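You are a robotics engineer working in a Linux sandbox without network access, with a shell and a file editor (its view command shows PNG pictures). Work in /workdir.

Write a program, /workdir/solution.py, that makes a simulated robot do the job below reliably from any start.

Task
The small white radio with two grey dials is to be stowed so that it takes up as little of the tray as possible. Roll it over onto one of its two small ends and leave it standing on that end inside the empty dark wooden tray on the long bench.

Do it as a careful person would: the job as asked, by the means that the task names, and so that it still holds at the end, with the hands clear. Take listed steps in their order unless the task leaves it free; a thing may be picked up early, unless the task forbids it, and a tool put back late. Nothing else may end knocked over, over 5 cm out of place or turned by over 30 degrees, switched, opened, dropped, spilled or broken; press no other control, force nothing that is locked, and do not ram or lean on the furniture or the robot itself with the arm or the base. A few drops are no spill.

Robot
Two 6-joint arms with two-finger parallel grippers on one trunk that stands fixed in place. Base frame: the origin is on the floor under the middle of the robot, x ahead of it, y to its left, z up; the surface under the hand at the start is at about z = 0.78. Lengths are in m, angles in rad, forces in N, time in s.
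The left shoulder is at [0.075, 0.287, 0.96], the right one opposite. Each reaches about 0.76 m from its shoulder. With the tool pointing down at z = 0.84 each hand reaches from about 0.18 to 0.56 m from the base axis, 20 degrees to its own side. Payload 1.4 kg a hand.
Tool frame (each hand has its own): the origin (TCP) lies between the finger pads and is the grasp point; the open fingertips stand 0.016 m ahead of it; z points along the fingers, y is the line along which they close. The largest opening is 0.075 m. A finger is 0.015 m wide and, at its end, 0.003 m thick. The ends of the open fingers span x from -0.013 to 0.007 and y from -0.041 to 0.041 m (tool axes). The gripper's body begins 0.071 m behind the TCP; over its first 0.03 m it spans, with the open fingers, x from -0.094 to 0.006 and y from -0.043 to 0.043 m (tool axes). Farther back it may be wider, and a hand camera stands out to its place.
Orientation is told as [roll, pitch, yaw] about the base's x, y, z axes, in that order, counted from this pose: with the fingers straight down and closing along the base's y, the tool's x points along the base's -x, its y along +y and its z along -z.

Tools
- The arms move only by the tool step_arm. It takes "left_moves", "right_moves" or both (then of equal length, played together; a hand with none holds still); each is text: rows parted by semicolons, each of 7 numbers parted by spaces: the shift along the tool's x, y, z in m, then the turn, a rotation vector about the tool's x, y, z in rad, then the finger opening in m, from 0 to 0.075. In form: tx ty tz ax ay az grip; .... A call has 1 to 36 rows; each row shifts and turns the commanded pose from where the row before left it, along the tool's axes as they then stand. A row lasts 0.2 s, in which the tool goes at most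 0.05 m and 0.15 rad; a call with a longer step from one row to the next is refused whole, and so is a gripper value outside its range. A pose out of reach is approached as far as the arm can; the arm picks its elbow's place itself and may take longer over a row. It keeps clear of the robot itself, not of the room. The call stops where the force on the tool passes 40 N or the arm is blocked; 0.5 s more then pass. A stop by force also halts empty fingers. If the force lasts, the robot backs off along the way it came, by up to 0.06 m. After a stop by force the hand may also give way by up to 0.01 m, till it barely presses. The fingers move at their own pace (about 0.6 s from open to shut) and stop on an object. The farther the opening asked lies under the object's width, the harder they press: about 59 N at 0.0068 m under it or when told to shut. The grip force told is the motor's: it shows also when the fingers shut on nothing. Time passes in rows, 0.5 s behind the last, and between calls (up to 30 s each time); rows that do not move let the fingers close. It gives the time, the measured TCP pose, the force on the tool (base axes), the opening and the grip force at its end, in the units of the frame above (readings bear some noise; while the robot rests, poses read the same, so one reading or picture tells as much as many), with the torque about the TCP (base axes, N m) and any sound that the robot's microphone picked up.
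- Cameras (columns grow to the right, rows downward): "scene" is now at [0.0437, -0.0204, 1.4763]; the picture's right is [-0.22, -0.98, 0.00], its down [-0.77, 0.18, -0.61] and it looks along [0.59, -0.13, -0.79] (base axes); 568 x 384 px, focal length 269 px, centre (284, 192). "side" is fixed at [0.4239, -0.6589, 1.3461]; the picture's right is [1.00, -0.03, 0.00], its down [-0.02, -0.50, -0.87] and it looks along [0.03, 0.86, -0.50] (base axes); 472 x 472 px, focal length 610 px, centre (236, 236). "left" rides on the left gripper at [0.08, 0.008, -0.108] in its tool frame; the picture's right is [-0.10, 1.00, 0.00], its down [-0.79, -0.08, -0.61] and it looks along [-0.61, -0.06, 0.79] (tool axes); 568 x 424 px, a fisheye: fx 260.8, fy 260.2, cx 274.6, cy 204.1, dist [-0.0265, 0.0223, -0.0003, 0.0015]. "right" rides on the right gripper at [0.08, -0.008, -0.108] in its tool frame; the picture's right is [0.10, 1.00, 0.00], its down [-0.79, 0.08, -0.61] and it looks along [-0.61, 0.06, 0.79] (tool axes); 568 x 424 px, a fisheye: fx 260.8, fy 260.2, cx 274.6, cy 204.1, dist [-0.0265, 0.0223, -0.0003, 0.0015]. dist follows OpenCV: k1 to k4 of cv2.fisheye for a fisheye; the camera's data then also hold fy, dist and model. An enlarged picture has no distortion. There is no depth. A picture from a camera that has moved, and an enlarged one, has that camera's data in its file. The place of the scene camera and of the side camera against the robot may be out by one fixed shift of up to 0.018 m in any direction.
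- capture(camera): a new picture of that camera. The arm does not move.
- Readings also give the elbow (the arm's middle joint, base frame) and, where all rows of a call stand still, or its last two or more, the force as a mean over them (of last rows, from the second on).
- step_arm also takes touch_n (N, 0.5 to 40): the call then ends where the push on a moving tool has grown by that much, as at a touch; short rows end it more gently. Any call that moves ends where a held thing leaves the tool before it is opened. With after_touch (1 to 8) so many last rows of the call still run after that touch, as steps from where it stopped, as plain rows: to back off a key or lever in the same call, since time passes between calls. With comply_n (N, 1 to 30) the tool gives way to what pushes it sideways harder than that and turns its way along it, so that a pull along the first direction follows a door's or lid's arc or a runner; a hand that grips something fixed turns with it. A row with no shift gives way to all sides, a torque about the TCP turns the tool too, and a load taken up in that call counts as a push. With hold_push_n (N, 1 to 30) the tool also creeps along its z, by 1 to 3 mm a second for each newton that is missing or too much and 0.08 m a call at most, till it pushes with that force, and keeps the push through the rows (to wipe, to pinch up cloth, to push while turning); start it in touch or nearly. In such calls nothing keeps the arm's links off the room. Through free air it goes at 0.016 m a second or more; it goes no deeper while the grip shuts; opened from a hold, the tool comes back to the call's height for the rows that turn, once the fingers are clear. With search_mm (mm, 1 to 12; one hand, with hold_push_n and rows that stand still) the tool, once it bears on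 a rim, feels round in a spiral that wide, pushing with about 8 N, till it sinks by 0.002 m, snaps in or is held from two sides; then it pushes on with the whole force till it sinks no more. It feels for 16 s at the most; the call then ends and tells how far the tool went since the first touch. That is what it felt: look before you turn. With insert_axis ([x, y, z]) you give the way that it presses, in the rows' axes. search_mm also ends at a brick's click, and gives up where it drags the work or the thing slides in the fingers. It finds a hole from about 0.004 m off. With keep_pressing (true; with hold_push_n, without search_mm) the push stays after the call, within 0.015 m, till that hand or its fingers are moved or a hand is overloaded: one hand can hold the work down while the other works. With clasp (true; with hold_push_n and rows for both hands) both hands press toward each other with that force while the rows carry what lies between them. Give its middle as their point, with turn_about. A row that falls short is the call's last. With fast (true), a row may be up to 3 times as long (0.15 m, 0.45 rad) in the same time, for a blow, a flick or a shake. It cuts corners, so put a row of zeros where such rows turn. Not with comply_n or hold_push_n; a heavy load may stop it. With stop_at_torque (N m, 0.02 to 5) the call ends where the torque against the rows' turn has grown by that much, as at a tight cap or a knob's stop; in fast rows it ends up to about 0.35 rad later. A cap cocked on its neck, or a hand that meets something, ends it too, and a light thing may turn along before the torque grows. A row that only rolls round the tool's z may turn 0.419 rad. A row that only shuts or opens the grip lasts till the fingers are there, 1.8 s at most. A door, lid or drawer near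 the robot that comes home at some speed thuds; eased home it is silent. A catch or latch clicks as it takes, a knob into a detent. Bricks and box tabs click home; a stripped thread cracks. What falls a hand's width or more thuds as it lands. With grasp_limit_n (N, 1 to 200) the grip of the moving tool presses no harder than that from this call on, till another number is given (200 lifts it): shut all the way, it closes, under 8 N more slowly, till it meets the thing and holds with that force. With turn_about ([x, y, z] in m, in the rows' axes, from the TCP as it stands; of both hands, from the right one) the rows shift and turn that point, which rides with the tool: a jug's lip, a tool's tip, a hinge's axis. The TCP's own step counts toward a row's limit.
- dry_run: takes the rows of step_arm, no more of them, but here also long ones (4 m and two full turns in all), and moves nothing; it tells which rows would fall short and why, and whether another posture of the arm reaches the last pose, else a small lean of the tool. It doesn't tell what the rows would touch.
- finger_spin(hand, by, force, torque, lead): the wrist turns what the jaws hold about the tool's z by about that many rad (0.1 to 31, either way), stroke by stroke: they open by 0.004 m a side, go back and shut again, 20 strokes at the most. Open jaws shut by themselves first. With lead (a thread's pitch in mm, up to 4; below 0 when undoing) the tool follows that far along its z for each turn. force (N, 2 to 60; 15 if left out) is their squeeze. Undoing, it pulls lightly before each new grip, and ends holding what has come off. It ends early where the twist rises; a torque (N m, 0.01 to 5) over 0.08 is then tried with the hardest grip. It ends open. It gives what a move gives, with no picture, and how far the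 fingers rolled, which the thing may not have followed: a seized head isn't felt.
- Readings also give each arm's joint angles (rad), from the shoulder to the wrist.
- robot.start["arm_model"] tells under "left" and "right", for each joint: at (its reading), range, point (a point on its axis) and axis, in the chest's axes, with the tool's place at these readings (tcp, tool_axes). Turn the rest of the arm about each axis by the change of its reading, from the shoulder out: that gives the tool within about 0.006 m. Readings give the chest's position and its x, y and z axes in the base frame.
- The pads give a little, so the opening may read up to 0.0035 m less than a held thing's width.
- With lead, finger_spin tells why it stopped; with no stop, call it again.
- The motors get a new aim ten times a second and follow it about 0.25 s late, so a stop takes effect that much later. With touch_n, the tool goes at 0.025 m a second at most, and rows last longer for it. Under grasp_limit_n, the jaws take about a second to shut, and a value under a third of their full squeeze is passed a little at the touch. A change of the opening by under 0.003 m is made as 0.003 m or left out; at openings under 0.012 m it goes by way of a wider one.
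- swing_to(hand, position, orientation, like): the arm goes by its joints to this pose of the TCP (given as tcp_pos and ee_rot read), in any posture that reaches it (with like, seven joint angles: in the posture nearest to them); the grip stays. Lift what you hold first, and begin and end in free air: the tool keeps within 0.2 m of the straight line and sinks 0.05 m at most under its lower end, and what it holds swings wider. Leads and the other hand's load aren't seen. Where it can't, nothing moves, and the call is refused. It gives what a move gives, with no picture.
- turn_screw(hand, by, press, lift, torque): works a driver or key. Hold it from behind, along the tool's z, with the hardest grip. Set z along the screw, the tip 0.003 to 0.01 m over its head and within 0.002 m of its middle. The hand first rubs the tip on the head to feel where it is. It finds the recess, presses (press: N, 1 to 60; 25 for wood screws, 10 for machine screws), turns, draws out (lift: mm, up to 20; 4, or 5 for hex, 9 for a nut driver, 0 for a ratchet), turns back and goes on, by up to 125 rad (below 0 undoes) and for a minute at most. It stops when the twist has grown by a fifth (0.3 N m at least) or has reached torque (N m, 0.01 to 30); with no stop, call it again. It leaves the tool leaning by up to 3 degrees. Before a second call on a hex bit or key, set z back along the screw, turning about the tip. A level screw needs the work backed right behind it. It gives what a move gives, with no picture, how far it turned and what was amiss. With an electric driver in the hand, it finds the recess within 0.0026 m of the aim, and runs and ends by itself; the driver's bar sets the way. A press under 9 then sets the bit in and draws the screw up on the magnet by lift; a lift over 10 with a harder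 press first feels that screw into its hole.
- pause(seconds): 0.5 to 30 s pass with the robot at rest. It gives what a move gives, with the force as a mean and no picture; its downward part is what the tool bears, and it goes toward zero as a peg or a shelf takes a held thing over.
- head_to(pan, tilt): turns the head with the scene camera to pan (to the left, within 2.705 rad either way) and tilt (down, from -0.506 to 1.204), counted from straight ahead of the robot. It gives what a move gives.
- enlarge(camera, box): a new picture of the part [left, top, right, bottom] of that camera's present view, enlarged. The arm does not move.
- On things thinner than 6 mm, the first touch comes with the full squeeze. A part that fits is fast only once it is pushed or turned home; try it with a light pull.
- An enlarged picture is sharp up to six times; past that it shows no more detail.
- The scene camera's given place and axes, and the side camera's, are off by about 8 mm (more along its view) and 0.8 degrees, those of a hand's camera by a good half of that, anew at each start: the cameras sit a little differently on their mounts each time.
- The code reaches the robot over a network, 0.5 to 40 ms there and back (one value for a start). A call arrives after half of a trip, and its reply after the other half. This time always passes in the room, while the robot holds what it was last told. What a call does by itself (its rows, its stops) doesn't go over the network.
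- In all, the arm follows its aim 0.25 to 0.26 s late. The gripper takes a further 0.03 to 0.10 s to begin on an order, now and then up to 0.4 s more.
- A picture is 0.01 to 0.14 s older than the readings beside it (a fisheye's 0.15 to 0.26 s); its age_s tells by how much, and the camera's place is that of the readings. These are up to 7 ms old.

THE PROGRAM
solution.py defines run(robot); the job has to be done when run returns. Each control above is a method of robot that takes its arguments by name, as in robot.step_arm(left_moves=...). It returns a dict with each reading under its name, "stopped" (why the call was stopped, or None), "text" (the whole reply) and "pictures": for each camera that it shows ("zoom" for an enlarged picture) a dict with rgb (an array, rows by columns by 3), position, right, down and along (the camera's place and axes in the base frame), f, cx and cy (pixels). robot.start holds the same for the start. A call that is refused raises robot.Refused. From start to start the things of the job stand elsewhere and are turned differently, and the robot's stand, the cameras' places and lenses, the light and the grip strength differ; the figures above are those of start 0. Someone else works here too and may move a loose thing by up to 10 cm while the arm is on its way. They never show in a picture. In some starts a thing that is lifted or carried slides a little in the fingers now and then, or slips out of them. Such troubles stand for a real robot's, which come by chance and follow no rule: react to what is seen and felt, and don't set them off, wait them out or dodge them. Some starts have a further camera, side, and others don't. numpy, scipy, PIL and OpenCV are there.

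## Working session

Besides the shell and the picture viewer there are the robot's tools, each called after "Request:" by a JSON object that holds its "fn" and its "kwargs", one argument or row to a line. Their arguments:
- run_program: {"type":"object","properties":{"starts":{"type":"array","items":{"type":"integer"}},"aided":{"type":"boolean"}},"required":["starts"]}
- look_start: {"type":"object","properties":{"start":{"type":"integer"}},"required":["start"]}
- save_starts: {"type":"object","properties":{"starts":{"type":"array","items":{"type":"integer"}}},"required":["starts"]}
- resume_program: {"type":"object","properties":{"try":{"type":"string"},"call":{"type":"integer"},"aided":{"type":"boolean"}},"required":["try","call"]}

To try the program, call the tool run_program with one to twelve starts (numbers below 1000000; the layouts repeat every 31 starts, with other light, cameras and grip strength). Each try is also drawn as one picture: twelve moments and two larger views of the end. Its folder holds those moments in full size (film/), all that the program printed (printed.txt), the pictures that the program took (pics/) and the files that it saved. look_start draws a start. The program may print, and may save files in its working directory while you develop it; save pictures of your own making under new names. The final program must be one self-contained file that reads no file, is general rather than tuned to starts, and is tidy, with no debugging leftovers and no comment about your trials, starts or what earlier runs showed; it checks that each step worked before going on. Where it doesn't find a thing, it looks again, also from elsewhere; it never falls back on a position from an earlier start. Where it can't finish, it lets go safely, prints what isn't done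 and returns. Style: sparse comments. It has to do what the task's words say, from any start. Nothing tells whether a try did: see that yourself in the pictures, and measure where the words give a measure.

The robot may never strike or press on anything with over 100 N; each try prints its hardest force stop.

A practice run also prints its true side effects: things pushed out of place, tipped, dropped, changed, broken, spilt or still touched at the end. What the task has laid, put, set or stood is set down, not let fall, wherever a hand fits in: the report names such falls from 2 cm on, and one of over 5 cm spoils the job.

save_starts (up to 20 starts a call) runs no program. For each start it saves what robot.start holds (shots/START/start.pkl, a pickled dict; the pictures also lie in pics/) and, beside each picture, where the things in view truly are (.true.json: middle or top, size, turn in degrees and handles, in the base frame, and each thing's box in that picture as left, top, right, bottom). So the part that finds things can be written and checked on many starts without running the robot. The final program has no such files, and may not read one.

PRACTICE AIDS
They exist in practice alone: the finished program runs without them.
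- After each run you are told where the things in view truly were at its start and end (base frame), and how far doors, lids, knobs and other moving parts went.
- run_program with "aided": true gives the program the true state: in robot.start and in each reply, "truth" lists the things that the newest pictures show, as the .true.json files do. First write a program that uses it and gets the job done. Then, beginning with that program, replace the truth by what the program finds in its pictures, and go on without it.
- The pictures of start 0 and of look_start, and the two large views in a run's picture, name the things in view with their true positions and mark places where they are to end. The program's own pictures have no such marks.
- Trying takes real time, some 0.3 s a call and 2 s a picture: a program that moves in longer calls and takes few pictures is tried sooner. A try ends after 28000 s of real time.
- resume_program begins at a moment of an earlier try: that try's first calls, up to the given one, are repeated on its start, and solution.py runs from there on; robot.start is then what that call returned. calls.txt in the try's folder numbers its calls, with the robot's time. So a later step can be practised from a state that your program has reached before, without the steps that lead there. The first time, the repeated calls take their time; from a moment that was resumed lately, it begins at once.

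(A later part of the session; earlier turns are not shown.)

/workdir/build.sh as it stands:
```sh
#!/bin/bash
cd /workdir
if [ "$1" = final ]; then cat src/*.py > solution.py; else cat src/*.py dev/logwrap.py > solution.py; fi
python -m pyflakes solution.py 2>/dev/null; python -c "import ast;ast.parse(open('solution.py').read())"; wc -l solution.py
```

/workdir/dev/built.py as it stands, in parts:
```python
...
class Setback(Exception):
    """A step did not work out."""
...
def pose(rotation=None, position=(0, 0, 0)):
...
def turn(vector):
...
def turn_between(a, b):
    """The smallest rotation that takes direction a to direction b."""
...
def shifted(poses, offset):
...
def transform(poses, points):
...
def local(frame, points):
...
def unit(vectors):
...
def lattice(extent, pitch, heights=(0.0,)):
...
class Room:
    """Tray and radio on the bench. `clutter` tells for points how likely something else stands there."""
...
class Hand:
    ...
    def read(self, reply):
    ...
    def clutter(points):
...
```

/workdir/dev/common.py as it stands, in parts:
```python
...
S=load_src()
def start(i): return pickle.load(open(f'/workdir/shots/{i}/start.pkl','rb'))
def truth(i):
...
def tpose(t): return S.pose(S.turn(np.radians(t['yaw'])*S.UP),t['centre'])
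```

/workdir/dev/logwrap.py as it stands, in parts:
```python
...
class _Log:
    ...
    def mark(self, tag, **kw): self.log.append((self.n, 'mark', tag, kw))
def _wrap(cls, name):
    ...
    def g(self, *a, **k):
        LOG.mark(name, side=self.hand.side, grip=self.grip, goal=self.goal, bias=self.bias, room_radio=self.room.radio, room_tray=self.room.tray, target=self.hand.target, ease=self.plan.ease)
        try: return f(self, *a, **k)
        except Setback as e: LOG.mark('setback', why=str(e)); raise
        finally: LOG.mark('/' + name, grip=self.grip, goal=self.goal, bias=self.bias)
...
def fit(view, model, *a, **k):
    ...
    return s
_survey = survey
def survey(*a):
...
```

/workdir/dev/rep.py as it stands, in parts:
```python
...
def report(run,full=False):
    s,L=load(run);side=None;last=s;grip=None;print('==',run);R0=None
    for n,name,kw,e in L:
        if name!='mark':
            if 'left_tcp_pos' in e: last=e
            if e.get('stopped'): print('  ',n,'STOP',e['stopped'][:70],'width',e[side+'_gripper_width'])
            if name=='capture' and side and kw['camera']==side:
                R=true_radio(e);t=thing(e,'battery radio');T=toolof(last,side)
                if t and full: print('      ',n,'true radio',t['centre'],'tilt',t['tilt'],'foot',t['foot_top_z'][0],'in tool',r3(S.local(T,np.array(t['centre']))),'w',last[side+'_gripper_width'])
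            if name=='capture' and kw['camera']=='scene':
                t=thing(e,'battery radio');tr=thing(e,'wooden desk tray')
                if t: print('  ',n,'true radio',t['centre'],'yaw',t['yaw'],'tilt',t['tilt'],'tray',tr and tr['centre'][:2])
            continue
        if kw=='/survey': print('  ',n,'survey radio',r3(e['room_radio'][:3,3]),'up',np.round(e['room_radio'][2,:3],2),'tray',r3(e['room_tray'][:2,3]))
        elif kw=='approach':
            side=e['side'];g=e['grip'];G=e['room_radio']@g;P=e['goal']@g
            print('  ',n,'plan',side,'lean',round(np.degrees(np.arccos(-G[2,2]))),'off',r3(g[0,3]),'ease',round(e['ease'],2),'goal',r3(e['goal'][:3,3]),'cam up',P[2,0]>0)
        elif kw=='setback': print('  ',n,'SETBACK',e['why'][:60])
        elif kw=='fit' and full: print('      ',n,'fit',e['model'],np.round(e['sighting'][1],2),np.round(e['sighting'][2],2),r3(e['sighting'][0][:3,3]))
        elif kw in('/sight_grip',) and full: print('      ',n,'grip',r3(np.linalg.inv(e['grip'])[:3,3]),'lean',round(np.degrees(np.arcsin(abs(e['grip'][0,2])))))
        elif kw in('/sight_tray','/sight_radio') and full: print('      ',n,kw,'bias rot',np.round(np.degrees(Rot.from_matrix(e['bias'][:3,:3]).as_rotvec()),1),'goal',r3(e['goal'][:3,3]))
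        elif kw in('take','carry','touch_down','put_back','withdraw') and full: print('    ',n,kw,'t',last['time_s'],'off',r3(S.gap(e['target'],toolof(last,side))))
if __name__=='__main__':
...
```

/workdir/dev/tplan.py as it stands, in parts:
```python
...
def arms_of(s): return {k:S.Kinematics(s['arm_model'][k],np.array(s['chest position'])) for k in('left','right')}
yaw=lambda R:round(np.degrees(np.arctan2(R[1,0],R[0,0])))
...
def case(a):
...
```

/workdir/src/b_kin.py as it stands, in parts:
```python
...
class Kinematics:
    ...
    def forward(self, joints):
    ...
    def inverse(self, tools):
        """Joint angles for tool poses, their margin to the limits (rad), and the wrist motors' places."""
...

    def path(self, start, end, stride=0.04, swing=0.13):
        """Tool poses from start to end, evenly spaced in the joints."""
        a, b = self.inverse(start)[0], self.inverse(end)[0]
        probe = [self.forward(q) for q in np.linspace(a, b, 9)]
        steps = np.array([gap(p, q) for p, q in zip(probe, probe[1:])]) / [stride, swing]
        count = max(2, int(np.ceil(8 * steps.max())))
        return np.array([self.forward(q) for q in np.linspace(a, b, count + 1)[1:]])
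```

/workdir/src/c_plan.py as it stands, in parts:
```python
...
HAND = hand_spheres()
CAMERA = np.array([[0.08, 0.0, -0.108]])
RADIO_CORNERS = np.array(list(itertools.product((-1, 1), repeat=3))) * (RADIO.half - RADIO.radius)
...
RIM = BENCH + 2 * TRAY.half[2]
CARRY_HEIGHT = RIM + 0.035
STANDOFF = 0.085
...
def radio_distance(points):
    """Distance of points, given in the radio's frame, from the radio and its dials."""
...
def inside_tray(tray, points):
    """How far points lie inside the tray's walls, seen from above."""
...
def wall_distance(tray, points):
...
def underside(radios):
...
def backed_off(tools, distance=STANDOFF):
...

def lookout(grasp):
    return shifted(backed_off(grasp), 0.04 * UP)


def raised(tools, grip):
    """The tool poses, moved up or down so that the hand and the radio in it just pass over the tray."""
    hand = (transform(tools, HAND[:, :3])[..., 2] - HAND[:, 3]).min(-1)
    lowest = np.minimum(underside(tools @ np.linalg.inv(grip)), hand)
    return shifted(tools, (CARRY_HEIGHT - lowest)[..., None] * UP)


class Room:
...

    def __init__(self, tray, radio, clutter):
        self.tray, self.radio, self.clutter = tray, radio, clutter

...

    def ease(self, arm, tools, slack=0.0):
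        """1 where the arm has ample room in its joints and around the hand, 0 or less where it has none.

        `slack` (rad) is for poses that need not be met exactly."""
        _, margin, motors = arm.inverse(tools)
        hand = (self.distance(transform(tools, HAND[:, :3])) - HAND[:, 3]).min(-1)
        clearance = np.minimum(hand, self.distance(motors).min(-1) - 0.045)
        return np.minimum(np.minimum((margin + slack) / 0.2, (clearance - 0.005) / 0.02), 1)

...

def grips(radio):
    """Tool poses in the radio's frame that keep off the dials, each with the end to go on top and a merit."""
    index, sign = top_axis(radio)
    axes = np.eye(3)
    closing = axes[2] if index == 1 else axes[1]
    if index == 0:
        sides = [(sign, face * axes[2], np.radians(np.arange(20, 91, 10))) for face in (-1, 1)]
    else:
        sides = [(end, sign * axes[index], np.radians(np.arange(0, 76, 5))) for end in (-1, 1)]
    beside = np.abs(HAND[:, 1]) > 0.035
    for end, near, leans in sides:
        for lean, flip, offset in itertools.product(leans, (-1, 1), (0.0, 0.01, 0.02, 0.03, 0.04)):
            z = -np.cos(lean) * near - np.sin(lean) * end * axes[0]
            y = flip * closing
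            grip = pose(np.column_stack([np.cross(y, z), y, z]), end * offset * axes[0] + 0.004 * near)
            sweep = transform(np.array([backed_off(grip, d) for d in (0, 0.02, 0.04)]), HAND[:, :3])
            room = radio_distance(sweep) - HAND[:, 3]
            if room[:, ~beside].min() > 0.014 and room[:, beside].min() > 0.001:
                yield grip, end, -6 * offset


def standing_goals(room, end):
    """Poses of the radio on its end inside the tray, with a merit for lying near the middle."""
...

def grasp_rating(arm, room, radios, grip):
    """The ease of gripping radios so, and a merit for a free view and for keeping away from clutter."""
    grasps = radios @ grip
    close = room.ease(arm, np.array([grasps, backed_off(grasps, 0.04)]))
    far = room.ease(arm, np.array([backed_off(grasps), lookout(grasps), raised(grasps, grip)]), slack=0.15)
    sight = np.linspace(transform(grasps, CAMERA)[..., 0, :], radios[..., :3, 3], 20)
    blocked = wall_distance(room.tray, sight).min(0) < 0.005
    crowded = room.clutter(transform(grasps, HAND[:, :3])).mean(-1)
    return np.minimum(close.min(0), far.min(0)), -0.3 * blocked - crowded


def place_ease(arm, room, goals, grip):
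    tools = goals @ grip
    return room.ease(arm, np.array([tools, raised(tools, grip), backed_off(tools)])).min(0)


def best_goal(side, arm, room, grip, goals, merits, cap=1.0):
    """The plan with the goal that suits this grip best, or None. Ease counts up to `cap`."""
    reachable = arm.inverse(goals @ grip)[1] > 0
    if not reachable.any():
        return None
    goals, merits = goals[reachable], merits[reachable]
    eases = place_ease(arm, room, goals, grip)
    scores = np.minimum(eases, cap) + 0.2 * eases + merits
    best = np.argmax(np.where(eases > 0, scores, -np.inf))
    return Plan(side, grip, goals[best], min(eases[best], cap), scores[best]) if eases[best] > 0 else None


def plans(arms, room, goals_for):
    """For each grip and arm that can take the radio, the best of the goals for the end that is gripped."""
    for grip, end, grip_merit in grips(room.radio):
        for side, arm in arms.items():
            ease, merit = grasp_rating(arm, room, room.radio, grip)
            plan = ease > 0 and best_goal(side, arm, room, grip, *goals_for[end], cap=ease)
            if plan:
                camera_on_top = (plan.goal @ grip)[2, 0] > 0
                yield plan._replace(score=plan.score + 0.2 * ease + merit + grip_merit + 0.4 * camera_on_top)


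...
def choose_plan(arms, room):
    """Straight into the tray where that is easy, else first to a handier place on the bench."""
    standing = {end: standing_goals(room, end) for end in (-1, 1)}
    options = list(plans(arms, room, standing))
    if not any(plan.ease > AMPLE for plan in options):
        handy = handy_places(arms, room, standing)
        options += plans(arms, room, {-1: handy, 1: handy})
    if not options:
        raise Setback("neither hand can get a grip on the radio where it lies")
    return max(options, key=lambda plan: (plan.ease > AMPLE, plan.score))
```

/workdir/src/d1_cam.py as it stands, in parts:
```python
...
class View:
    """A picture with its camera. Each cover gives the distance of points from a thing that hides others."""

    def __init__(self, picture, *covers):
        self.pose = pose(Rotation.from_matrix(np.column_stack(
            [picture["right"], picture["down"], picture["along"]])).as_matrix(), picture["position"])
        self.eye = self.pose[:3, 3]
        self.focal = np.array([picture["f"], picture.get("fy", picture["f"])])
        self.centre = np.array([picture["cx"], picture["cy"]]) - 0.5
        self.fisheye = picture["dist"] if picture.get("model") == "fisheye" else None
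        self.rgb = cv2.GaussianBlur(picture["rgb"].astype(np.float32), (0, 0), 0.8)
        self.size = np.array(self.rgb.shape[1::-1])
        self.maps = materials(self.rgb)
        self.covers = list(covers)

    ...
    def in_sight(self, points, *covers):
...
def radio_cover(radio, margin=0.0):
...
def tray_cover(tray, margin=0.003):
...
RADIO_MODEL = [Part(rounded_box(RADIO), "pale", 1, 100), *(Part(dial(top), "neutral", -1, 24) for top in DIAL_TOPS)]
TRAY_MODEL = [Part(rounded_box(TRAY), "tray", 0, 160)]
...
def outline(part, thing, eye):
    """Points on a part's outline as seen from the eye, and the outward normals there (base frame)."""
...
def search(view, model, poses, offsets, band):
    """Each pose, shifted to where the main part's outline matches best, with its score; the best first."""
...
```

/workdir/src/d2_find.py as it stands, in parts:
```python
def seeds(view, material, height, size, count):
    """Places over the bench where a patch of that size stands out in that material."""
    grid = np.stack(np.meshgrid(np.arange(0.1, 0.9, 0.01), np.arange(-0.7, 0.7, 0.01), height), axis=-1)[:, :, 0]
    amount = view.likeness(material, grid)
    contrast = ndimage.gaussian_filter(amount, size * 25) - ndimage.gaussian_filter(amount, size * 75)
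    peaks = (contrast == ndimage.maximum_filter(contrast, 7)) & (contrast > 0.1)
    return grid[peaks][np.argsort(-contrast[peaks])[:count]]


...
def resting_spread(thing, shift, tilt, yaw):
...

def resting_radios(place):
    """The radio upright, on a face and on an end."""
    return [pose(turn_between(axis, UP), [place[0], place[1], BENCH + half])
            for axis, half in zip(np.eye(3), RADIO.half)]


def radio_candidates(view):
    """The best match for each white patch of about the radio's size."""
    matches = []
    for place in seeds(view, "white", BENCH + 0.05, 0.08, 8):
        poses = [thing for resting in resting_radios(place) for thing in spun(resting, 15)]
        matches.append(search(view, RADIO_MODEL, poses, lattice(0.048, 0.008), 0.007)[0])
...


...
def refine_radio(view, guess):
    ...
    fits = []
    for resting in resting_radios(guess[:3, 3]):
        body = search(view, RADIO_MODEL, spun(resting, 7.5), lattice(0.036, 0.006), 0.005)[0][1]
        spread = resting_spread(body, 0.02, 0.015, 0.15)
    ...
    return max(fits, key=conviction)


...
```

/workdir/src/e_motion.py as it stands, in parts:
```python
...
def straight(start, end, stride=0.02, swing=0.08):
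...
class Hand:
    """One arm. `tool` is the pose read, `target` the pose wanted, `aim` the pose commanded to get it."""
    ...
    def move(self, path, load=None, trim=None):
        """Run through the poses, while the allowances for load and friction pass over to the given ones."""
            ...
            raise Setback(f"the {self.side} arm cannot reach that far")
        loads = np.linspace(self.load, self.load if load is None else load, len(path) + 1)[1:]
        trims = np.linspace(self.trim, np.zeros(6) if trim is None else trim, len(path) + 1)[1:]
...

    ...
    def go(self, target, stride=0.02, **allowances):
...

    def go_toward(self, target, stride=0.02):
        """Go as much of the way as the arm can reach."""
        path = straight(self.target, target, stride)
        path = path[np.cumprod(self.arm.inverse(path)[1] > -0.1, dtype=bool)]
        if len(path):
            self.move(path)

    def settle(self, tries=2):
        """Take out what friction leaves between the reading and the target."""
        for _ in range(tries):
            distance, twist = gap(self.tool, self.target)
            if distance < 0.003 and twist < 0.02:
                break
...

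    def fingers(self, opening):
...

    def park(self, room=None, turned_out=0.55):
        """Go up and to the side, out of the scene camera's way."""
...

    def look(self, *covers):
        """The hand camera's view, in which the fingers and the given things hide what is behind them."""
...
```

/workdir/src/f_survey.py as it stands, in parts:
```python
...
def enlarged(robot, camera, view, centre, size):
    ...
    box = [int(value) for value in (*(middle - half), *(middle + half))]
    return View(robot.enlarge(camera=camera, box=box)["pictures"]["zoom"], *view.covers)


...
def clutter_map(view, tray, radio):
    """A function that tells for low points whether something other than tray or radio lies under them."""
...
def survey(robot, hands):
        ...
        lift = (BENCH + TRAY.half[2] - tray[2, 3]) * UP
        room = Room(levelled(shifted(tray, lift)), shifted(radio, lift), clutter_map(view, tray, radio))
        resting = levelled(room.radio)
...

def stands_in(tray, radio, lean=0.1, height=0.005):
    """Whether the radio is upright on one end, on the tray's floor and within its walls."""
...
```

```bash
cd /workdir && cp -r src src_v1 && python - <<'EOF'
import re
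def sub(f,a,b):
    s=open(f).read(); assert s.count(a)==1,(f,a,s.count(a)); open(f,'w').write(s.replace(a,b))
f='src/b_kin.py'
s=open(f).read()
s=s[:s.index('    def path(self')]+'''    def eased(self, tools, margin=0.12):
        """The tool poses, each tipped outward about its TCP as far as it takes to be well within reach."""
        tips = np.arange(0, 0.5, 0.02).reshape(-1, *[1] * (tools.ndim - 2))
        spins = tips[..., None] * np.cross(unit((tools[..., :3, 3] - self.base) * [1, 1, 0]), UP)
        options = np.array([tools] * len(tips))
        options[..., :3, :3] = turn(spins.reshape(-1, 3)).reshape(*spins.shape, 3) @ tools[..., :3, :3]
        best = np.argmax(np.minimum(self.inverse(options)[1], margin) - 0.4 * tips, axis=0)
        return np.take_along_axis(options, best[None, ..., None, None], axis=0)[0]

    def heading(self, tool):
        return self.signs[0] * self.inverse(tool)[0][0]

    def retracted(self, heading):
        """A pose close to the shoulder, high above everything on the bench."""
        rotation = turn(heading * UP)
        return pose(rotation @ TOOL_DOWN, rotation @ [0.24, 0, 1.01] + self.base * [1, 1, 0])

    def path(self, start, end, stride=0.035, swing=0.11):
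        """Tool poses from start to end, evenly spaced in the joints."""
        a, b = self.inverse(start)[0], self.inverse(end)[0]
        probe = [self.forward(q) for q in np.linspace(a, b, 9)]
        steps = np.array([gap(p, q) for p, q in zip(probe, probe[1:])]) / [stride, swing]
        count = max(1, int(np.ceil(max(8 * steps.max(), np.abs(b - a).max() / swing))))
        return np.array([self.forward(q) for q in np.linspace(a, b, count + 1)[1:]])
'''
open(f,'w').write(s)

f='src/c_plan.py'
sub(f,'CARRY_HEIGHT = RIM + 0.035','CARRY_HEIGHT = RIM + 0.045')
sub(f,'''CAMERA = np.array''','''FINGERS = np.abs(HAND[:, 1]) > 0.035
CAMERA = np.array''')
sub(f,'''def lookout(grasp):
    return shifted(backed_off(grasp), 0.04 * UP)


def raised(tools, grip):
    """The tool poses, moved up or down so that the hand and the radio in it just pass over the tray."""
    hand = (transform(tools, HAND[:, :3])[..., 2] - HAND[:, 3]).min(-1)
    lowest = np.minimum(underside(tools @ np.linalg.inv(grip)), hand)
    return shifted(tools, (CARRY_HEIGHT - lowest)[..., None] * UP)
''','''def raised(arm, tools, grip):
    """The tool poses, moved up as far as it takes for the hand and the radio in it to pass over the tray."""
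    for _ in range(2):
        hand = (transform(tools, HAND[:, :3])[..., 2] - HAND[:, 3]).min(-1)
        lowest = np.minimum(underside(tools @ np.linalg.inv(grip)), hand)
        tools = arm.eased(shifted(tools, np.maximum(CARRY_HEIGHT - lowest, 0)[..., None] * UP))
    return tools


def straddles(grips):
    """Whether the open hand, at these poses in the radio's frame, touches neither body nor dials."""
    room = radio_distance(transform(grips, HAND[:, :3])) - HAND[:, 3]
    return (room[..., ~FINGERS].min(-1) > 0.014) & (room[..., FINGERS].min(-1) > 0.001)


def squared(grip):
    """The grip once the shut fingers have brought the radio into line between them."""
    closing = np.round(grip[:3, 1])
    return pose(turn_between(grip[:3, 1], closing) @ grip[:3, :3], grip[:3, 3] * (1 - np.abs(closing)))
''')
s=open(f).read()
a=s.index('    def ease(self, arm'); b=s.index('def grips(radio)')
s=s[:a]+'''    def ease(self, arm, tools):
        """1 where the arm has ample room in its joints and around the hand, 0 or less where it has none."""
        _, margin, motors = arm.inverse(tools)
        hand = (self.distance(transform(tools, HAND[:, :3])) - HAND[:, 3]).min(-1)
        clearance = np.minimum(hand, self.distance(motors).min(-1) - 0.045)
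        return np.minimum(np.minimum(margin / 0.2, (clearance - 0.005) / 0.02), 1)

    def clearance(self, arm, tools):
        """The distance of the empty hand and the wrist from the radio and everything else."""
        points = np.concatenate([transform(tools, HAND[:, :3]), arm.inverse(tools)[2]], axis=-2)
        distance = np.minimum(self.distance(points), radio_distance(local(self.radio, points)))
        return (distance - [*HAND[:, 3], 0.045, 0.045]).min(-1)

    def route(self, arm, start, end):
        """A path for the empty hand, bent up and toward the shoulder to keep well off radio and tray."""
        path = arm.path(start, end)
        along = np.arange(1, len(path) + 1)[:, None] / len(path)
        arch = np.minimum(1, 3 * np.minimum(along, 1 - along))
        inward = unit((arm.base - path[:, :3, 3]) * [1, 1, 0])

        def bent(size):
            return arm.eased(shifted(path, arch * (size[0] * UP + size[1] * inward)), margin=0.0)

        def cost(size):
            tools = bent(size)
            closeness = np.maximum(0.07 - self.clearance(arm, tools), 0) / 0.02
            return np.sum(closeness ** 2 + (np.minimum(arm.inverse(tools)[1], 0) / 0.05) ** 2) + sum(size)

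        return bent(min(itertools.product((0, 0.03, 0.06, 0.09), repeat=2), key=cost))


'''+s[b:]
open(f,'w').write(s)
sub(f,'''    beside = np.abs(HAND[:, 1]) > 0.035
''','')
sub(f,'''            sweep = transform(np.array([backed_off(grip, d) for d in (0, 0.02, 0.04)]), HAND[:, :3])
            room = radio_distance(sweep) - HAND[:, 3]
            if room[:, ~beside].min() > 0.014 and room[:, beside].min() > 0.001:
                yield grip, end, -6 * offset
''','''            if straddles(np.array([backed_off(grip, distance) for distance in (0, 0.02, 0.04)])).all():
                yield grip, end, -4 * offset - 150 * offset ** 2
''')
s=open(f).read()
a=s.index('def grasp_rating'); b=s.index('def best_goal')
s=s[:a]+'''def grasp_rating(arm, room, radios, grip):
    """The ease of gripping radios so, and a merit for a free view and for keeping away from clutter."""
    grasps = radios @ grip
    tools = arm.eased(np.array([grasps, backed_off(grasps, 0.04), backed_off(grasps)]))
    tipped = np.linalg.norm(tools[0] - grasps, axis=(-2, -1)) / np.sqrt(2)
    ease = np.minimum(room.ease(arm, tools).min(0), 1 - tipped / 0.3)
    sight = np.linspace(transform(grasps, CAMERA)[..., 0, :], radios[..., :3, 3], 20)
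    blocked = wall_distance(room.tray, sight).min(0) < 0.005
    crowded = room.clutter(transform(grasps, HAND[:, :3])).mean(-1)
    return ease * straddles(np.linalg.inv(radios) @ tools[:2]).all(0), -0.3 * blocked - crowded


def place_ease(arm, room, goals, grip):
    tools = goals @ grip
    return room.ease(arm, np.array([tools, shifted(tools, 0.06 * UP), backed_off(tools)])).min(0)


'''+s[b:]
open(f,'w').write(s)
EOF
cd dev && time python tplan.py
```

```text
0 1 [ 0.65 -0.15] -53 r lean  20 off 0.02 ease 0.27 score 1.31 RELAY to [ 0.57 -0.16] 87 4.8
3 0 [ 0.58 -0.04] 176 r lean  30 off 0.01 ease 0.39 score 0.67 above 1 0.6
4 3 [0.59 0.01] -162 l lean  45 off 0.04 ease 0.40 score 0.68 above 1 0.5
7 1 [ 0.64 -0.15] -46 r lean  35 off 0.02 ease 0.63 score 0.78 above 0 0.8
11 2 [ 0.57 -0.01] 172 l lean  30 off 0.00 ease 0.38 score 0.89 above 1 0.6
16 2 [ 0.57 -0.11] 118 r lean  30 off 0.01 ease 0.49 score 0.89 above 1 1.0
17 3 [ 0.4  -0.08] -1 l lean  30 off 0.00 ease 0.45 score 0.89 above 1 1.1
20 2 [ 0.65 -0.13] 149 r lean  25 off 0.02 ease 0.39 score 0.76 above 1 0.4
24 1 [ 0.61 -0.01] -174 NONE 5.2
30 4 [ 0.63 -0.  ] -94 r lean  30 off 0.02 ease 0.14 score 1.17 RELAY to [ 0.57 -0.04] -94 7.2
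real	1m37.633s
user	2m59.311s
sys	0m9.612s
```

```bash
cd /workdir/dev && cat tnone.py; cat > t9.py <<'EOF'
from tplan import *
i,k=24,1
_,_,xy,p,R,_=case((i,k));s=start(i);t=truth(i);tray=tpose(t['wooden desk tray']);print(tray[:3,3],yaw(tray),R[:3,3],yaw(R))
room=S.Room(tray,R,lambda p:np.zeros(p.shape[:-1]));arms=arms_of(s)
for grip,end,m in S.grips(R):
    for side,arm in arms.items():
        g=R@grip;tools=arm.eased(np.array([g,S.backed_off(g,.04),S.backed_off(g)]))
        e,mm=S.grasp_rating(arm,room,R,grip)
        if e>-.15: print(side,end,round(np.degrees(np.arccos(-g[2,2]))),grip[0,3],round(grip[0,0]*end,1),np.round(e,2),np.round(room.ease(arm,tools),2),np.round(arm.inverse(tools)[1],2))
EOF
python t9.py
```

```text
from tplan import *
s=start(0);A=arms_of(s);print(A['right'].limits,A['right'].upper,A['right'].fore,A['right'].drop,A['right'].base)
for i,xy,yw in ((0,(.65,-.15),-53),(2,(.52,-.2),102),(2,(.49,-.14),102),(16,(.57,-.11),118),(24,(.61,-.01),-174),(30,(.63,0),-94),(3,(.58,-.04),176)):
    s=start(i);t=truth(i);tray=tpose(t['wooden desk tray']);R=S.pose(S.turn(np.radians(yw)*S.UP),[*xy,.815]);room=S.Room(tray,R,lambda p:np.zeros(p.shape[:-1]))
    out=[]
    for g,end,m in S.grips(R):
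        for side,arm in arms_of(s).items():
            G=R@g;T=np.array([G,S.backed_off(G,.04),S.backed_off(G),S.lookout(G),S.raised(G,g)]);e=room.ease(arm,T)
            out.append((e.min(),side,round(np.degrees(np.arccos(-G[2,2]))),g[0,3],np.round(e,2),np.round(arm.inverse(T)[0][np.argmin(e)],2)))
    print(i,xy,yw,np.round(tray[:2,3],2))
    for o in sorted(out,key=lambda o:-o[0])[:2]: print('   ',*o[1:])
from data import *
for r in ('007_start2','007_start4','007_start5'):
    print(r,[(f['tag'],f['radio_t']['centre'][:2],f['radio_t']['yaw'],f['tool'] is not None and np.round(f['tool'][:3,3],2).tolist()) for f in frames(r) if f['tag'] in('overview','pre','near') and f['radio_t']])
[0.45  0.15  0.807] 90 [ 0.6115 -0.0094  0.815 ] -174
left -1 0 -0.01 1.0 -0.0 [-2.16 -2.16 -2.16] [-0.43 -0.43 -0.43]
left -1 0 -0.02 1.0 -0.0 [-2.21 -2.21 -2.21] [-0.44 -0.44 -0.44]
right -1 0 -0.02 1.0 -0.0 [-3.43 -3.43 -3.45] [-0.69 -0.69 -0.69]
left -1 0 -0.03 1.0 -0.0 [-2.26 -2.26 -2.26] [-0.45 -0.45 -0.45]
right -1 0 -0.03 1.0 -0.0 [-3.46 -3.46 -3.46] [-0.69 -0.69 -0.69]
left -1 0 -0.04 1.0 -0.0 [-2.31 -2.31 -2.31] [-0.46 -0.46 -0.46]
right -1 0 -0.04 1.0 -0.0 [-3.49 -3.49 -3.49] [-0.7 -0.7 -0.7]
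left -1 5 -0.01 1.0 -0.0 [-2.24 -2.26 -2.28] [-0.45 -0.45 -0.46]
left -1 5 -0.02 1.0 -0.0 [-2.29 -2.3  -2.81] [-0.46 -0.46 -0.56]
right -1 5 -0.02 1.0 -0.0 [-3.48 -3.49 -3.51] [-0.7 -0.7 -0.7]
left -1 5 -0.03 1.0 -0.0 [-2.33 -2.35 -4.06] [-0.47 -0.47 -0.81]
right -1 5 -0.03 1.0 -0.0 [-3.51 -3.55 -3.54] [-0.7  -0.71 -0.71]
left -1 5 -0.04 1.0 -0.0 [-2.38 -3.12 -5.35] [-0.48 -0.62 -1.07]
right -1 5 -0.04 1.0 -0.0 [-3.54 -3.55 -4.33] [-0.71 -0.71 -0.87]
left -1 10 -0.01 1.0 -0.0 [-2.34 -2.37 -5.15] [-0.47 -0.47 -1.03]
left -1 10 -0.02 1.0 -0.0 [-2.39 -3.61 -6.45] [-0.48 -0.72 -1.29]
right -1 10 -0.02 1.0 -0.0 [-3.55 -3.57 -5.58] [-0.71 -0.71 -1.12]
left -1 10 -0.03 1.0 -0.0 [-2.89 -4.92 -7.79] [-0.58 -0.98 -1.56]
right -1 10 -0.03 1.0 -0.0 [-3.58 -4.09 -7.06] [-0.72 -0.82 -1.41]
left -1 10 -0.04 1.0 -0.0 [-4.21 -6.26 -9.15] [-0.84 -1.25 -1.83]
right -1 10 -0.04 1.0 -0.0 [-3.6  -5.57 -8.57] [-0.72 -1.11 -1.71]
right -1 15 -0.02 1.0 -0.0 [-3.63 -6.25 -9.91] [-0.73 -1.25 -1.98]
left -1 15 -0.03 1.0 -0.0 [ -5.63  -8.24 -11.75] [-1.13 -1.65 -2.35]
right -1 15 -0.03 1.0 -0.0 [ -5.    -7.77 -11.46] [-1.   -1.55 -2.29]
left -1 15 -0.04 1.0 -0.0 [ -7.    -9.64 -13.19] [-1.4  -1.93 -2.64]
right -1 15 -0.04 1.0 -0.0 [ -6.53  -9.33 -13.05] [-1.31 -1.87 -2.61]
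left 1 5 0.0 -1.0 -0.0 [-2.04 -2.03 -2.01] [-0.41 -0.41 -0.4 ]
left 1 10 0.0 1.0 -0.0 [-0.45  0.25 -0.65] [ 0.11  0.05 -0.13]
right 1 10 0.0 1.0 -0.0 [0.15 0.8  0.88] [0.23 0.19 0.18]
left 1 10 0.0 -1.0 -0.0 [-2.   -1.96 -1.92] [-0.4  -0.39 -0.38]
left 1 15 0.0 1.0 -0.0 [-0.53  0.5   0.66] [0.19 0.22 0.13]
right 1 15 0.0 1.0 -0.0 [0.16 0.63 1.  ] [0.24 0.15 0.24]
left 1 15 0.01 1.0 -0.0 [-0.53  0.1   1.  ] [0.15 0.16 0.21]
left 1 20 0.0 0.9 -0.0 [-0.51  0.39  1.  ] [0.12 0.23 0.24]
right 1 20 0.0 0.9 0.0 [0.17 0.46 0.79] [0.25 0.25 0.16]
left 1 20 0.01 0.9 -0.0 [-0.48 -0.06  0.82] [0.22 0.17 0.16]
left 1 25 0.0 0.9 -0.0 [-0.47  0.22  0.92] [0.19 0.24 0.18]
right 1 25 0.0 0.9 0.0 [0.13 0.26 1.  ] [0.25 0.21 0.22]
left 1 25 0.01 0.9 -0.0 [-0.38 -0.2   1.  ] [0.14 0.17 0.25]
right 1 25 0.01 0.9 -0.0 [-0.28  0.02  0.89] [0.24 0.18 0.18]
left 1 30 0.0 0.9 -0.0 [-0.38  0.07  0.62] [0.12 0.24 0.12]
right 1 30 0.0 0.9 0.0 [0.05 0.06 0.62] [0.25 0.16 0.12]
left 1 30 0.01 0.9 -0.0 [-0.34 -0.3   0.94] [0.21 0.17 0.19]
right 1 30 0.01 0.9 -0.0 [-0.28 -0.14  1.  ] [0.24 0.13 0.23]
```

```bash
cd /workdir && python - <<'EOF'
def sub(f,a,b):
    s=open(f).read(); assert s.count(a)==1,(f,a,s.count(a)); open(f,'w').write(s.replace(a,b))
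f='src/c_plan.py'
sub(f,'def grips(radio):','def grips(radio, shallow=0.0):')
sub(f,'end * offset * axes[0] + 0.004 * near)','end * offset * axes[0] + (0.004 + shallow) * near)')
sub(f,'yield grip, end, -4 * offset - 150 * offset ** 2','yield grip, end, -4 * offset - 150 * offset ** 2 - 30 * shallow')
sub(f,'def plans(arms, room, goals_for):','def plans(arms, room, goals_for, shallow=0.0):')
sub(f,'in grips(room.radio):','in grips(room.radio, shallow):')
sub(f,'''        options += plans(arms, room, {-1: handy, 1: handy})
''','''        for shallow in (0.0, 0.012):
            options += plans(arms, room, {-1: handy, 1: handy}, shallow)
''')

f='src/e_motion.py'
sub(f,'''        loads = np.linspace(self.load''','''        if len(joints) > 3:
            padded = np.vstack([[self.arm.inverse(self.target)[0]] * 2, joints, [joints[-1]] * 2])
            joints = (padded[:-2] + padded[1:-1] + padded[2:]) / 3
        loads = np.linspace(self.load''')
s=open(f).read().replace('len(path) + 1)[1:]','len(joints) + 1)[1:]');open(f,'w').write(s)
s=open(f).read()
a=s.index('    def go_toward');b=s.index('    def settle')
s=s[:a]+'''    def go_toward(self, target, stride=0.02):
        """Go as much of the way as the arm can reach."""
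        path = self.arm.eased(straight(self.target, target, stride), margin=0.0)
        path = path[np.cumprod(self.arm.inverse(path)[1] > -0.1, dtype=bool)]
        if len(path):
            self.move(path)

    def rest(self):
        """Let the soft arm come to rest after a long move."""
        self.read(self.robot.pause(seconds=1.5))

'''+s[b:]
a=s.index('    def park');b=s.index('    def look')
s=s[:a]+'''    def reach_out(self, room, target):
        drawn_in = self.arm.retracted(self.arm.heading(target))
        self.move(np.concatenate([self.arm.path(self.target, drawn_in), room.route(self.arm, drawn_in, target)]))
        self.rest()

    def park(self, room=None, turned_out=0.55):
        """Draw the hand in, then swing it to the side, out of the scene camera's way."""
        heading = np.copysign(turned_out, self.arm.base[1])
        drawn_in, aside = self.arm.retracted(self.arm.heading(self.target)), self.arm.retracted(heading)
        inward = room.route(self.arm, self.target, drawn_in) if room else self.arm.path(self.target, drawn_in)
        self.move(np.concatenate([inward, self.arm.path(drawn_in, aside)]))
        if not self.aim_known:
            self.read(self.robot.swing_to(hand=self.side, position=aside[:3, 3].tolist(),
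                                          orientation=[0, 0, heading]))
            self.aim, self.aim_known = aside, True

'''+s[b:]
open(f,'w').write(s)

f='src/d1_cam.py'
sub(f,'''    def __init__(self, picture, *covers):
        self.pose = pose(Rotation.from_matrix(np.column_stack(
            [picture["right"], picture["down"], picture["along"]])).as_matrix(), picture["position"])
''','''    def __init__(self, picture, *covers, lift=0.0):
        axes = np.column_stack([picture["right"], picture["down"], picture["along"]])
        self.lift = lift
        self.pose = pose(Rotation.from_matrix(axes).as_matrix(), picture["position"] + lift * UP)
''')
f='src/d2_find.py'
sub(f,'np.arange(0.1, 0.9, 0.01)','np.arange(0.18, 0.9, 0.01)')
sub(f,'''def resting_radios(place):
    """The radio upright, on a face and on an end."""
    return [pose(turn_between(axis, UP), [place[0], place[1], BENCH + half])
            for axis, half in zip(np.eye(3), RADIO.half)]
''','''def resting_radios(view, place):
    """The radio on an end, on a face and upright, each in line with that place as the camera sees it."""
    ray = (view.eye - place) / (view.eye - place)[2]
    return [pose(turn_between(axis, UP), place + (BENCH + half - place[2]) * ray)
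            for axis, half in zip(np.eye(3), RADIO.half)]
''')
sub(f,'in resting_radios(place) for','in resting_radios(view, place) for')
sub(f,'resting_radios(guess[:3, 3]):','resting_radios(view, guess[:3, 3]):')
sub(f,'lattice(0.036, 0.006), 0.005)','lattice(0.048, 0.006), 0.005)')
f='src/f_survey.py'
sub(f,'*view.covers)','*view.covers, lift=view.lift)')
EOF
cat > src/g_job.py <<'EOF'


# ---------------------------------------------------------------- handling

class Transfer:
    """Takes the radio and sets it down as planned.

    The arm's readings are off by an amount that depends on its posture: `bias` leads from the room's frame
    to the frame of the readings, as last seen by the cameras."""

    def __init__(self, hand, room, plan):
        self.hand, self.room = hand, room
        self.grip, self.goal = plan.grip, plan.goal
        self.bias = np.eye(4)

    @property
    def held(self):
        return self.hand.tool @ np.linalg.inv(self.grip)

    def carry_out(self):
        self.approach()
        self.grasp()
        taken_at = self.hand.tool
        try:
            self.lift()
            if inside_tray(self.room.tray, self.goal[:3, 3]) > 0:
                self.stand_in_tray()
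            else:
                self.lay_down()
        except Setback:
            if self.hand.holding:
                self.put_back(taken_at)
            raise
        self.room.radio = self.goal

    def approach(self):
        hand, grasp = self.hand, self.room.radio @ self.grip
        hand.reach_out(self.room, hand.arm.eased(shifted(backed_off(grasp), 0.04 * UP)))
        self.sight_radio(0.045)
        for distance, stride in ((STANDOFF, 0.02), (0.04, 0.015), (0.0, 0.01)):
            hand.go(hand.arm.eased(self.bias @ backed_off(grasp, distance), margin=0.04), stride)
            hand.settle()
            if gap(hand.tool, hand.target)[0] > 0.015:
                raise Setback("something is in the hand's way")
            self.sight_radio(0.015)

    def sight_radio(self, tolerance):
        """Update the bias from the radio on the bench, unless it has been moved."""
        radio = self.room.radio
        expected = self.bias @ radio
        view = self.hand.look(tray_cover(self.bias @ self.room.tray))
        if view.in_sight(outline(RADIO_MODEL[0], expected, view.eye)[0]).mean() < 0.3:
            return
        offsets = lattice(tolerance, tolerance / 7, np.linspace(-0.5, 0.5, 5) * tolerance)
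        start = search(view, RADIO_MODEL, [expected], offsets, 0.005)[0][1]
        sighting = fit(view, RADIO_MODEL, radio, resting_spread(radio, 0.02, 0.035, 0.035), start)
        if sighting.found[0] < 0.45 * sighting.seen[0] or gap(expected, sighting.pose)[0] > tolerance:
            raise Setback("the radio is no longer where it was")
        self.bias = sighting.pose @ np.linalg.inv(radio)

    def grasp(self):
        hand = self.hand
        self.grip = squared(np.linalg.inv(self.bias @ self.room.radio) @ hand.tool)
        hand.fingers(0.0)
        if abs(hand.width - 2 * RADIO.half @ np.abs(self.grip[:3, 1])) > 0.006:
            raise Setback("the fingers did not close on the radio's sides")

    def lift(self):
        hand = self.hand
        hand.go(shifted(hand.target, 0.006 * UP), 0.002, load=RADIO_WEIGHT)
        self.rise()
        hand.settle()
        self.sight_grip(hand.look())
        self.bias = np.eye(4)

    def rise(self):
        hand = self.hand
        hand.go(raised(hand.arm, hand.target, self.grip), 0.015, load=RADIO_WEIGHT)

    def sight_grip(self, view):
        """Update the grip from where the radio now sits between the fingers."""
        if not self.hand.holding:
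            raise Setback("the radio has slipped out of the fingers")
        tool = self.hand.tool
        closing = np.abs(self.grip[:3, 1]) > 0.7
        spread = [*np.where(closing, 0.004, 0.02), *np.where(closing, 0.08, 0.02)]
        sighting = fit(view, RADIO_MODEL, self.held, spread)
        if sighting.found[0] < 0.8 * sighting.seen[0]:
            swings = [pose(turn([0, swing, 0])) for swing in np.arange(-0.8, 0.9, 0.1)]
            slides = lattice(0.036, 0.004) @ tool[:3, [0, 2, 1]].T
            for _, start in search(view, RADIO_MODEL, tool @ swings @ np.linalg.inv(self.grip), slides, 0.003)[:4]:
                other = fit(view, RADIO_MODEL, start, spread)
                sighting = other if other.found[0] > sighting.found[0] + 0.1 else sighting
        if sighting.found[0] > 0.35:
            self.grip = np.linalg.inv(sighting.pose) @ tool

    def carry(self):
        """Bring the radio over its goal, above the tray's rim, and roll it on the way."""
        hand = self.hand
        self.rise()
        over = raised(hand.arm, self.bias @ self.goal @ self.grip, self.grip)
        hand.move(raised(hand.arm, hand.arm.path(hand.target, over, 0.03, 0.09), self.grip))
        hand.rest()

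    def sight_tray(self):
        """Look at grip and tray and update the bias. Tells whether the goal can stay as it is."""
        hand, room = self.hand, self.room
        view = hand.look()
        self.sight_grip(view)
        overview = View(hand.robot.capture(camera="scene")["pictures"]["scene"], lift=room.lift)
        enlarged(hand.robot, "scene", overview, (np.linalg.inv(self.bias) @ self.held)[:3, 3], 0.14)
        view.covers.append(radio_cover(self.held, 0.003))
        expected = self.bias @ room.tray
        sighting = fit(view, TRAY_MODEL, expected, resting_spread(expected, 0.015, 0.06, 0.06), reach=0.03)
        self.bias = sighting.pose @ np.linalg.inv(room.tray)
        if place_ease(hand.arm, room, self.goal, self.grip) > 0:
            return True
        plan = best_goal(hand.side, hand.arm, room, self.grip, *standing_goals(room, np.sign(self.goal[2, 0])))
        if plan is None:
            raise Setback("the radio cannot be stood in the tray with this grip")
        self.goal = plan.goal
        return False

    def stand_in_tray(self):
        hand = self.hand
        for _ in range(5):
            self.carry()
            if not self.sight_tray():
                continue
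            hand.go(shifted(self.bias @ self.goal @ self.grip, 0.03 * UP), 0.015)
            hand.settle()
            if not self.sight_tray():
                continue
            self.touch_down(self.bias @ self.goal @ self.grip)
            if self.sight_tray() and stands_in(self.bias @ self.room.tray, self.held):
                return
        raise Setback("the radio would not come to stand upright in the tray")

    def lay_down(self):
        self.carry()
        self.sight_grip(self.hand.look())
        self.touch_down(self.hand.arm.eased(self.bias @ self.goal @ self.grip, margin=0.0))

    def touch_down(self, tool):
        """Lower the radio and let the surface take its weight."""
        hand, radio = self.hand, np.linalg.inv(self.grip)
        hand.go(tool, 0.006)
        hand.move(np.array([hand.target] * 5), load=0.0)
        for _ in range(2):
            hand.go(shifted(hand.target, (underside(hand.tool @ radio) - underside(hand.target @ radio)) * UP), 0.004)

    def put_back(self, taken_at):
        """Lay the radio down where it was taken from."""
        radio = taken_at @ np.linalg.inv(self.grip)
        self.goal = shifted(radio, (underside(self.room.radio) - underside(radio)) * UP)
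        self.bias = np.eye(4)
        self.lay_down()

    def withdraw(self):
        hand = self.hand
        hand.load = 0.0
        hand.fingers(OPEN)
        hand.go_toward(backed_off(hand.target), 0.01)
        hand.go_toward(shifted(hand.target, 0.03 * UP))
        hand.park(self.room)


def attempt(step):
    """Tells whether the step worked."""
    try:
        step()
    except Setback as setback:
        print(f"Setback: {setback}.")
        return False
    return True


def run(robot):
    hands = {side: Hand(robot, side) for side in ("left", "right")}
    arms = {side: hand.arm for side, hand in hands.items()}
    try:
        for hand in hands.values():
            hand.park()
        for transfers_left in range(8, -1, -1):
            room = survey(robot, hands)
            if stands_in(room.tray, room.radio):
                print("Done: the radio stands on its end inside the tray.")
                return
            if not transfers_left:
                raise Setback("too many attempts have failed")
            plan = choose_plan(arms, room)
            transfer = Transfer(hands[plan.side], room, plan)
            attempt(transfer.carry_out)
            attempt(transfer.withdraw) or attempt(transfer.withdraw)
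    except (Setback, robot.Refused) as reason:
        print(f"Not done: the radio is not standing in the tray, because {reason}.")
EOF
python - <<'EOF'
def sub(f,a,b):
    s=open(f).read(); assert s.count(a)==1,(f,a,s.count(a)); open(f,'w').write(s.replace(a,b))
sub('/workdir/src/c_plan.py','''    def __init__(self, tray, radio, clutter):
        self.tray, self.radio, self.clutter = tray, radio, clutter''','''    def __init__(self, tray, radio, clutter, lift=0.0):
        self.tray, self.radio, self.clutter, self.lift = tray, radio, clutter, lift''')
sub('/workdir/src/f_survey.py','clutter_map(view, tray, radio))','clutter_map(view, tray, radio), lift[2])')
sub('/workdir/dev/logwrap.py',", ease=self.plan.ease)",")")
sub('/workdir/dev/logwrap.py',"_survey = survey","""_choose = choose_plan
def choose_plan(*a):
    p = _choose(*a); LOG.mark('plan', ease=p.ease); return p
_survey = survey""")
sub('/workdir/dev/rep.py',"        elif kw=='approach':","        elif kw=='plan': ease=e['ease']\n        elif kw=='approach':")
sub('/workdir/dev/rep.py',"round(e['ease'],2)","round(ease,2)")
sub('/workdir/dev/rep.py',"kw in('take','carry'","kw in('grasp','carry'")
EOF
cd dev && cat > troute.py <<'EOF'
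from tplan import *
def chk(a):
    i,k,xy,p,R,_=case(a)
    if p is None: return a,None
    s=start(i);tray=tpose(truth(i)['wooden desk tray']);arm=arms_of(s)[p.side];room=S.Room(tray,R,lambda p:np.zeros(p.shape[:-1]))
    g=R@p.grip;look=arm.eased(S.shifted(S.backed_off(g),.04*S.UP));din=arm.retracted(arm.heading(look))
    A=room.route(arm,din,look);ca=room.clearance(arm,A).min();ma=arm.inverse(A)[1].min()
    up=S.raised(arm,arm.eased(g,.04),p.grip);over=S.raised(arm,p.goal@p.grip,p.grip);C=S.raised(arm,arm.path(up,over,.03,.09),p.grip)
    mc=arm.inverse(C)[1].min();dq=np.abs(np.diff(arm.inverse(C)[0],axis=0)).max();hi=S.underside(C@np.linalg.inv(p.grip));cc=room.distance(arm.inverse(C)[2]).min()-.045
    room.radio=p.goal;b=arm.eased(S.shifted(S.backed_off(p.goal@p.grip),.03*S.UP),0);B=room.route(arm,b,arm.retracted(arm.heading(b)))
    return a,np.array([ca,ma,mc,dq,hi.min(),hi.max(),cc,len(C),room.clearance(arm,b),room.clearance(arm,B).min(),arm.inverse(B)[1].min(),np.abs(np.diff(arm.inverse(B)[0],axis=0)).max()])
if __name__=='__main__':
    with Pool(2) as P: res=P.map(chk,[(i,k) for i in range(31) for k in range(3)],1)
    X=np.array([r for a,r in res if r is not None])
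    for j,n in enumerate('appr_clear appr_margin carry_margin carry_dq low high motor_clear rows back_clear park_clear park_margin park_dq'.split()): print(n,np.round(np.percentile(X[:,j],[0,5,50,95,100]),3))
EOF
time python troute.py
```

```text
appr_clear [0.044 0.049 0.055 0.062 0.066]
appr_margin [-0.007 -0.004  0.129  0.187  0.207]
carry_margin [0.112 0.115 0.213 0.42  0.505]
carry_dq [0.043 0.05  0.069 0.087 0.09 ]
low [0.879 0.88  0.88  0.88  0.88 ]
high [0.88  0.88  0.88  0.881 0.899]
motor_clear [0.128 0.136 0.183 0.208 0.261]
rows [ 4.  21.  27.  41.4 45. ]
back_clear [0.034 0.036 0.043 0.046 0.056]
park_clear [0.042 0.047 0.055 0.061 0.07 ]
park_margin [-0.008 -0.008 -0.006 -0.     0.101]
park_dq [0.07  0.097 0.119 0.139 0.157]
real	0m51.604s
user	1m36.626s
sys	0m5.440s
```

```bash
cd /workdir && ./build.sh
```

```text
1125 solution.py
```

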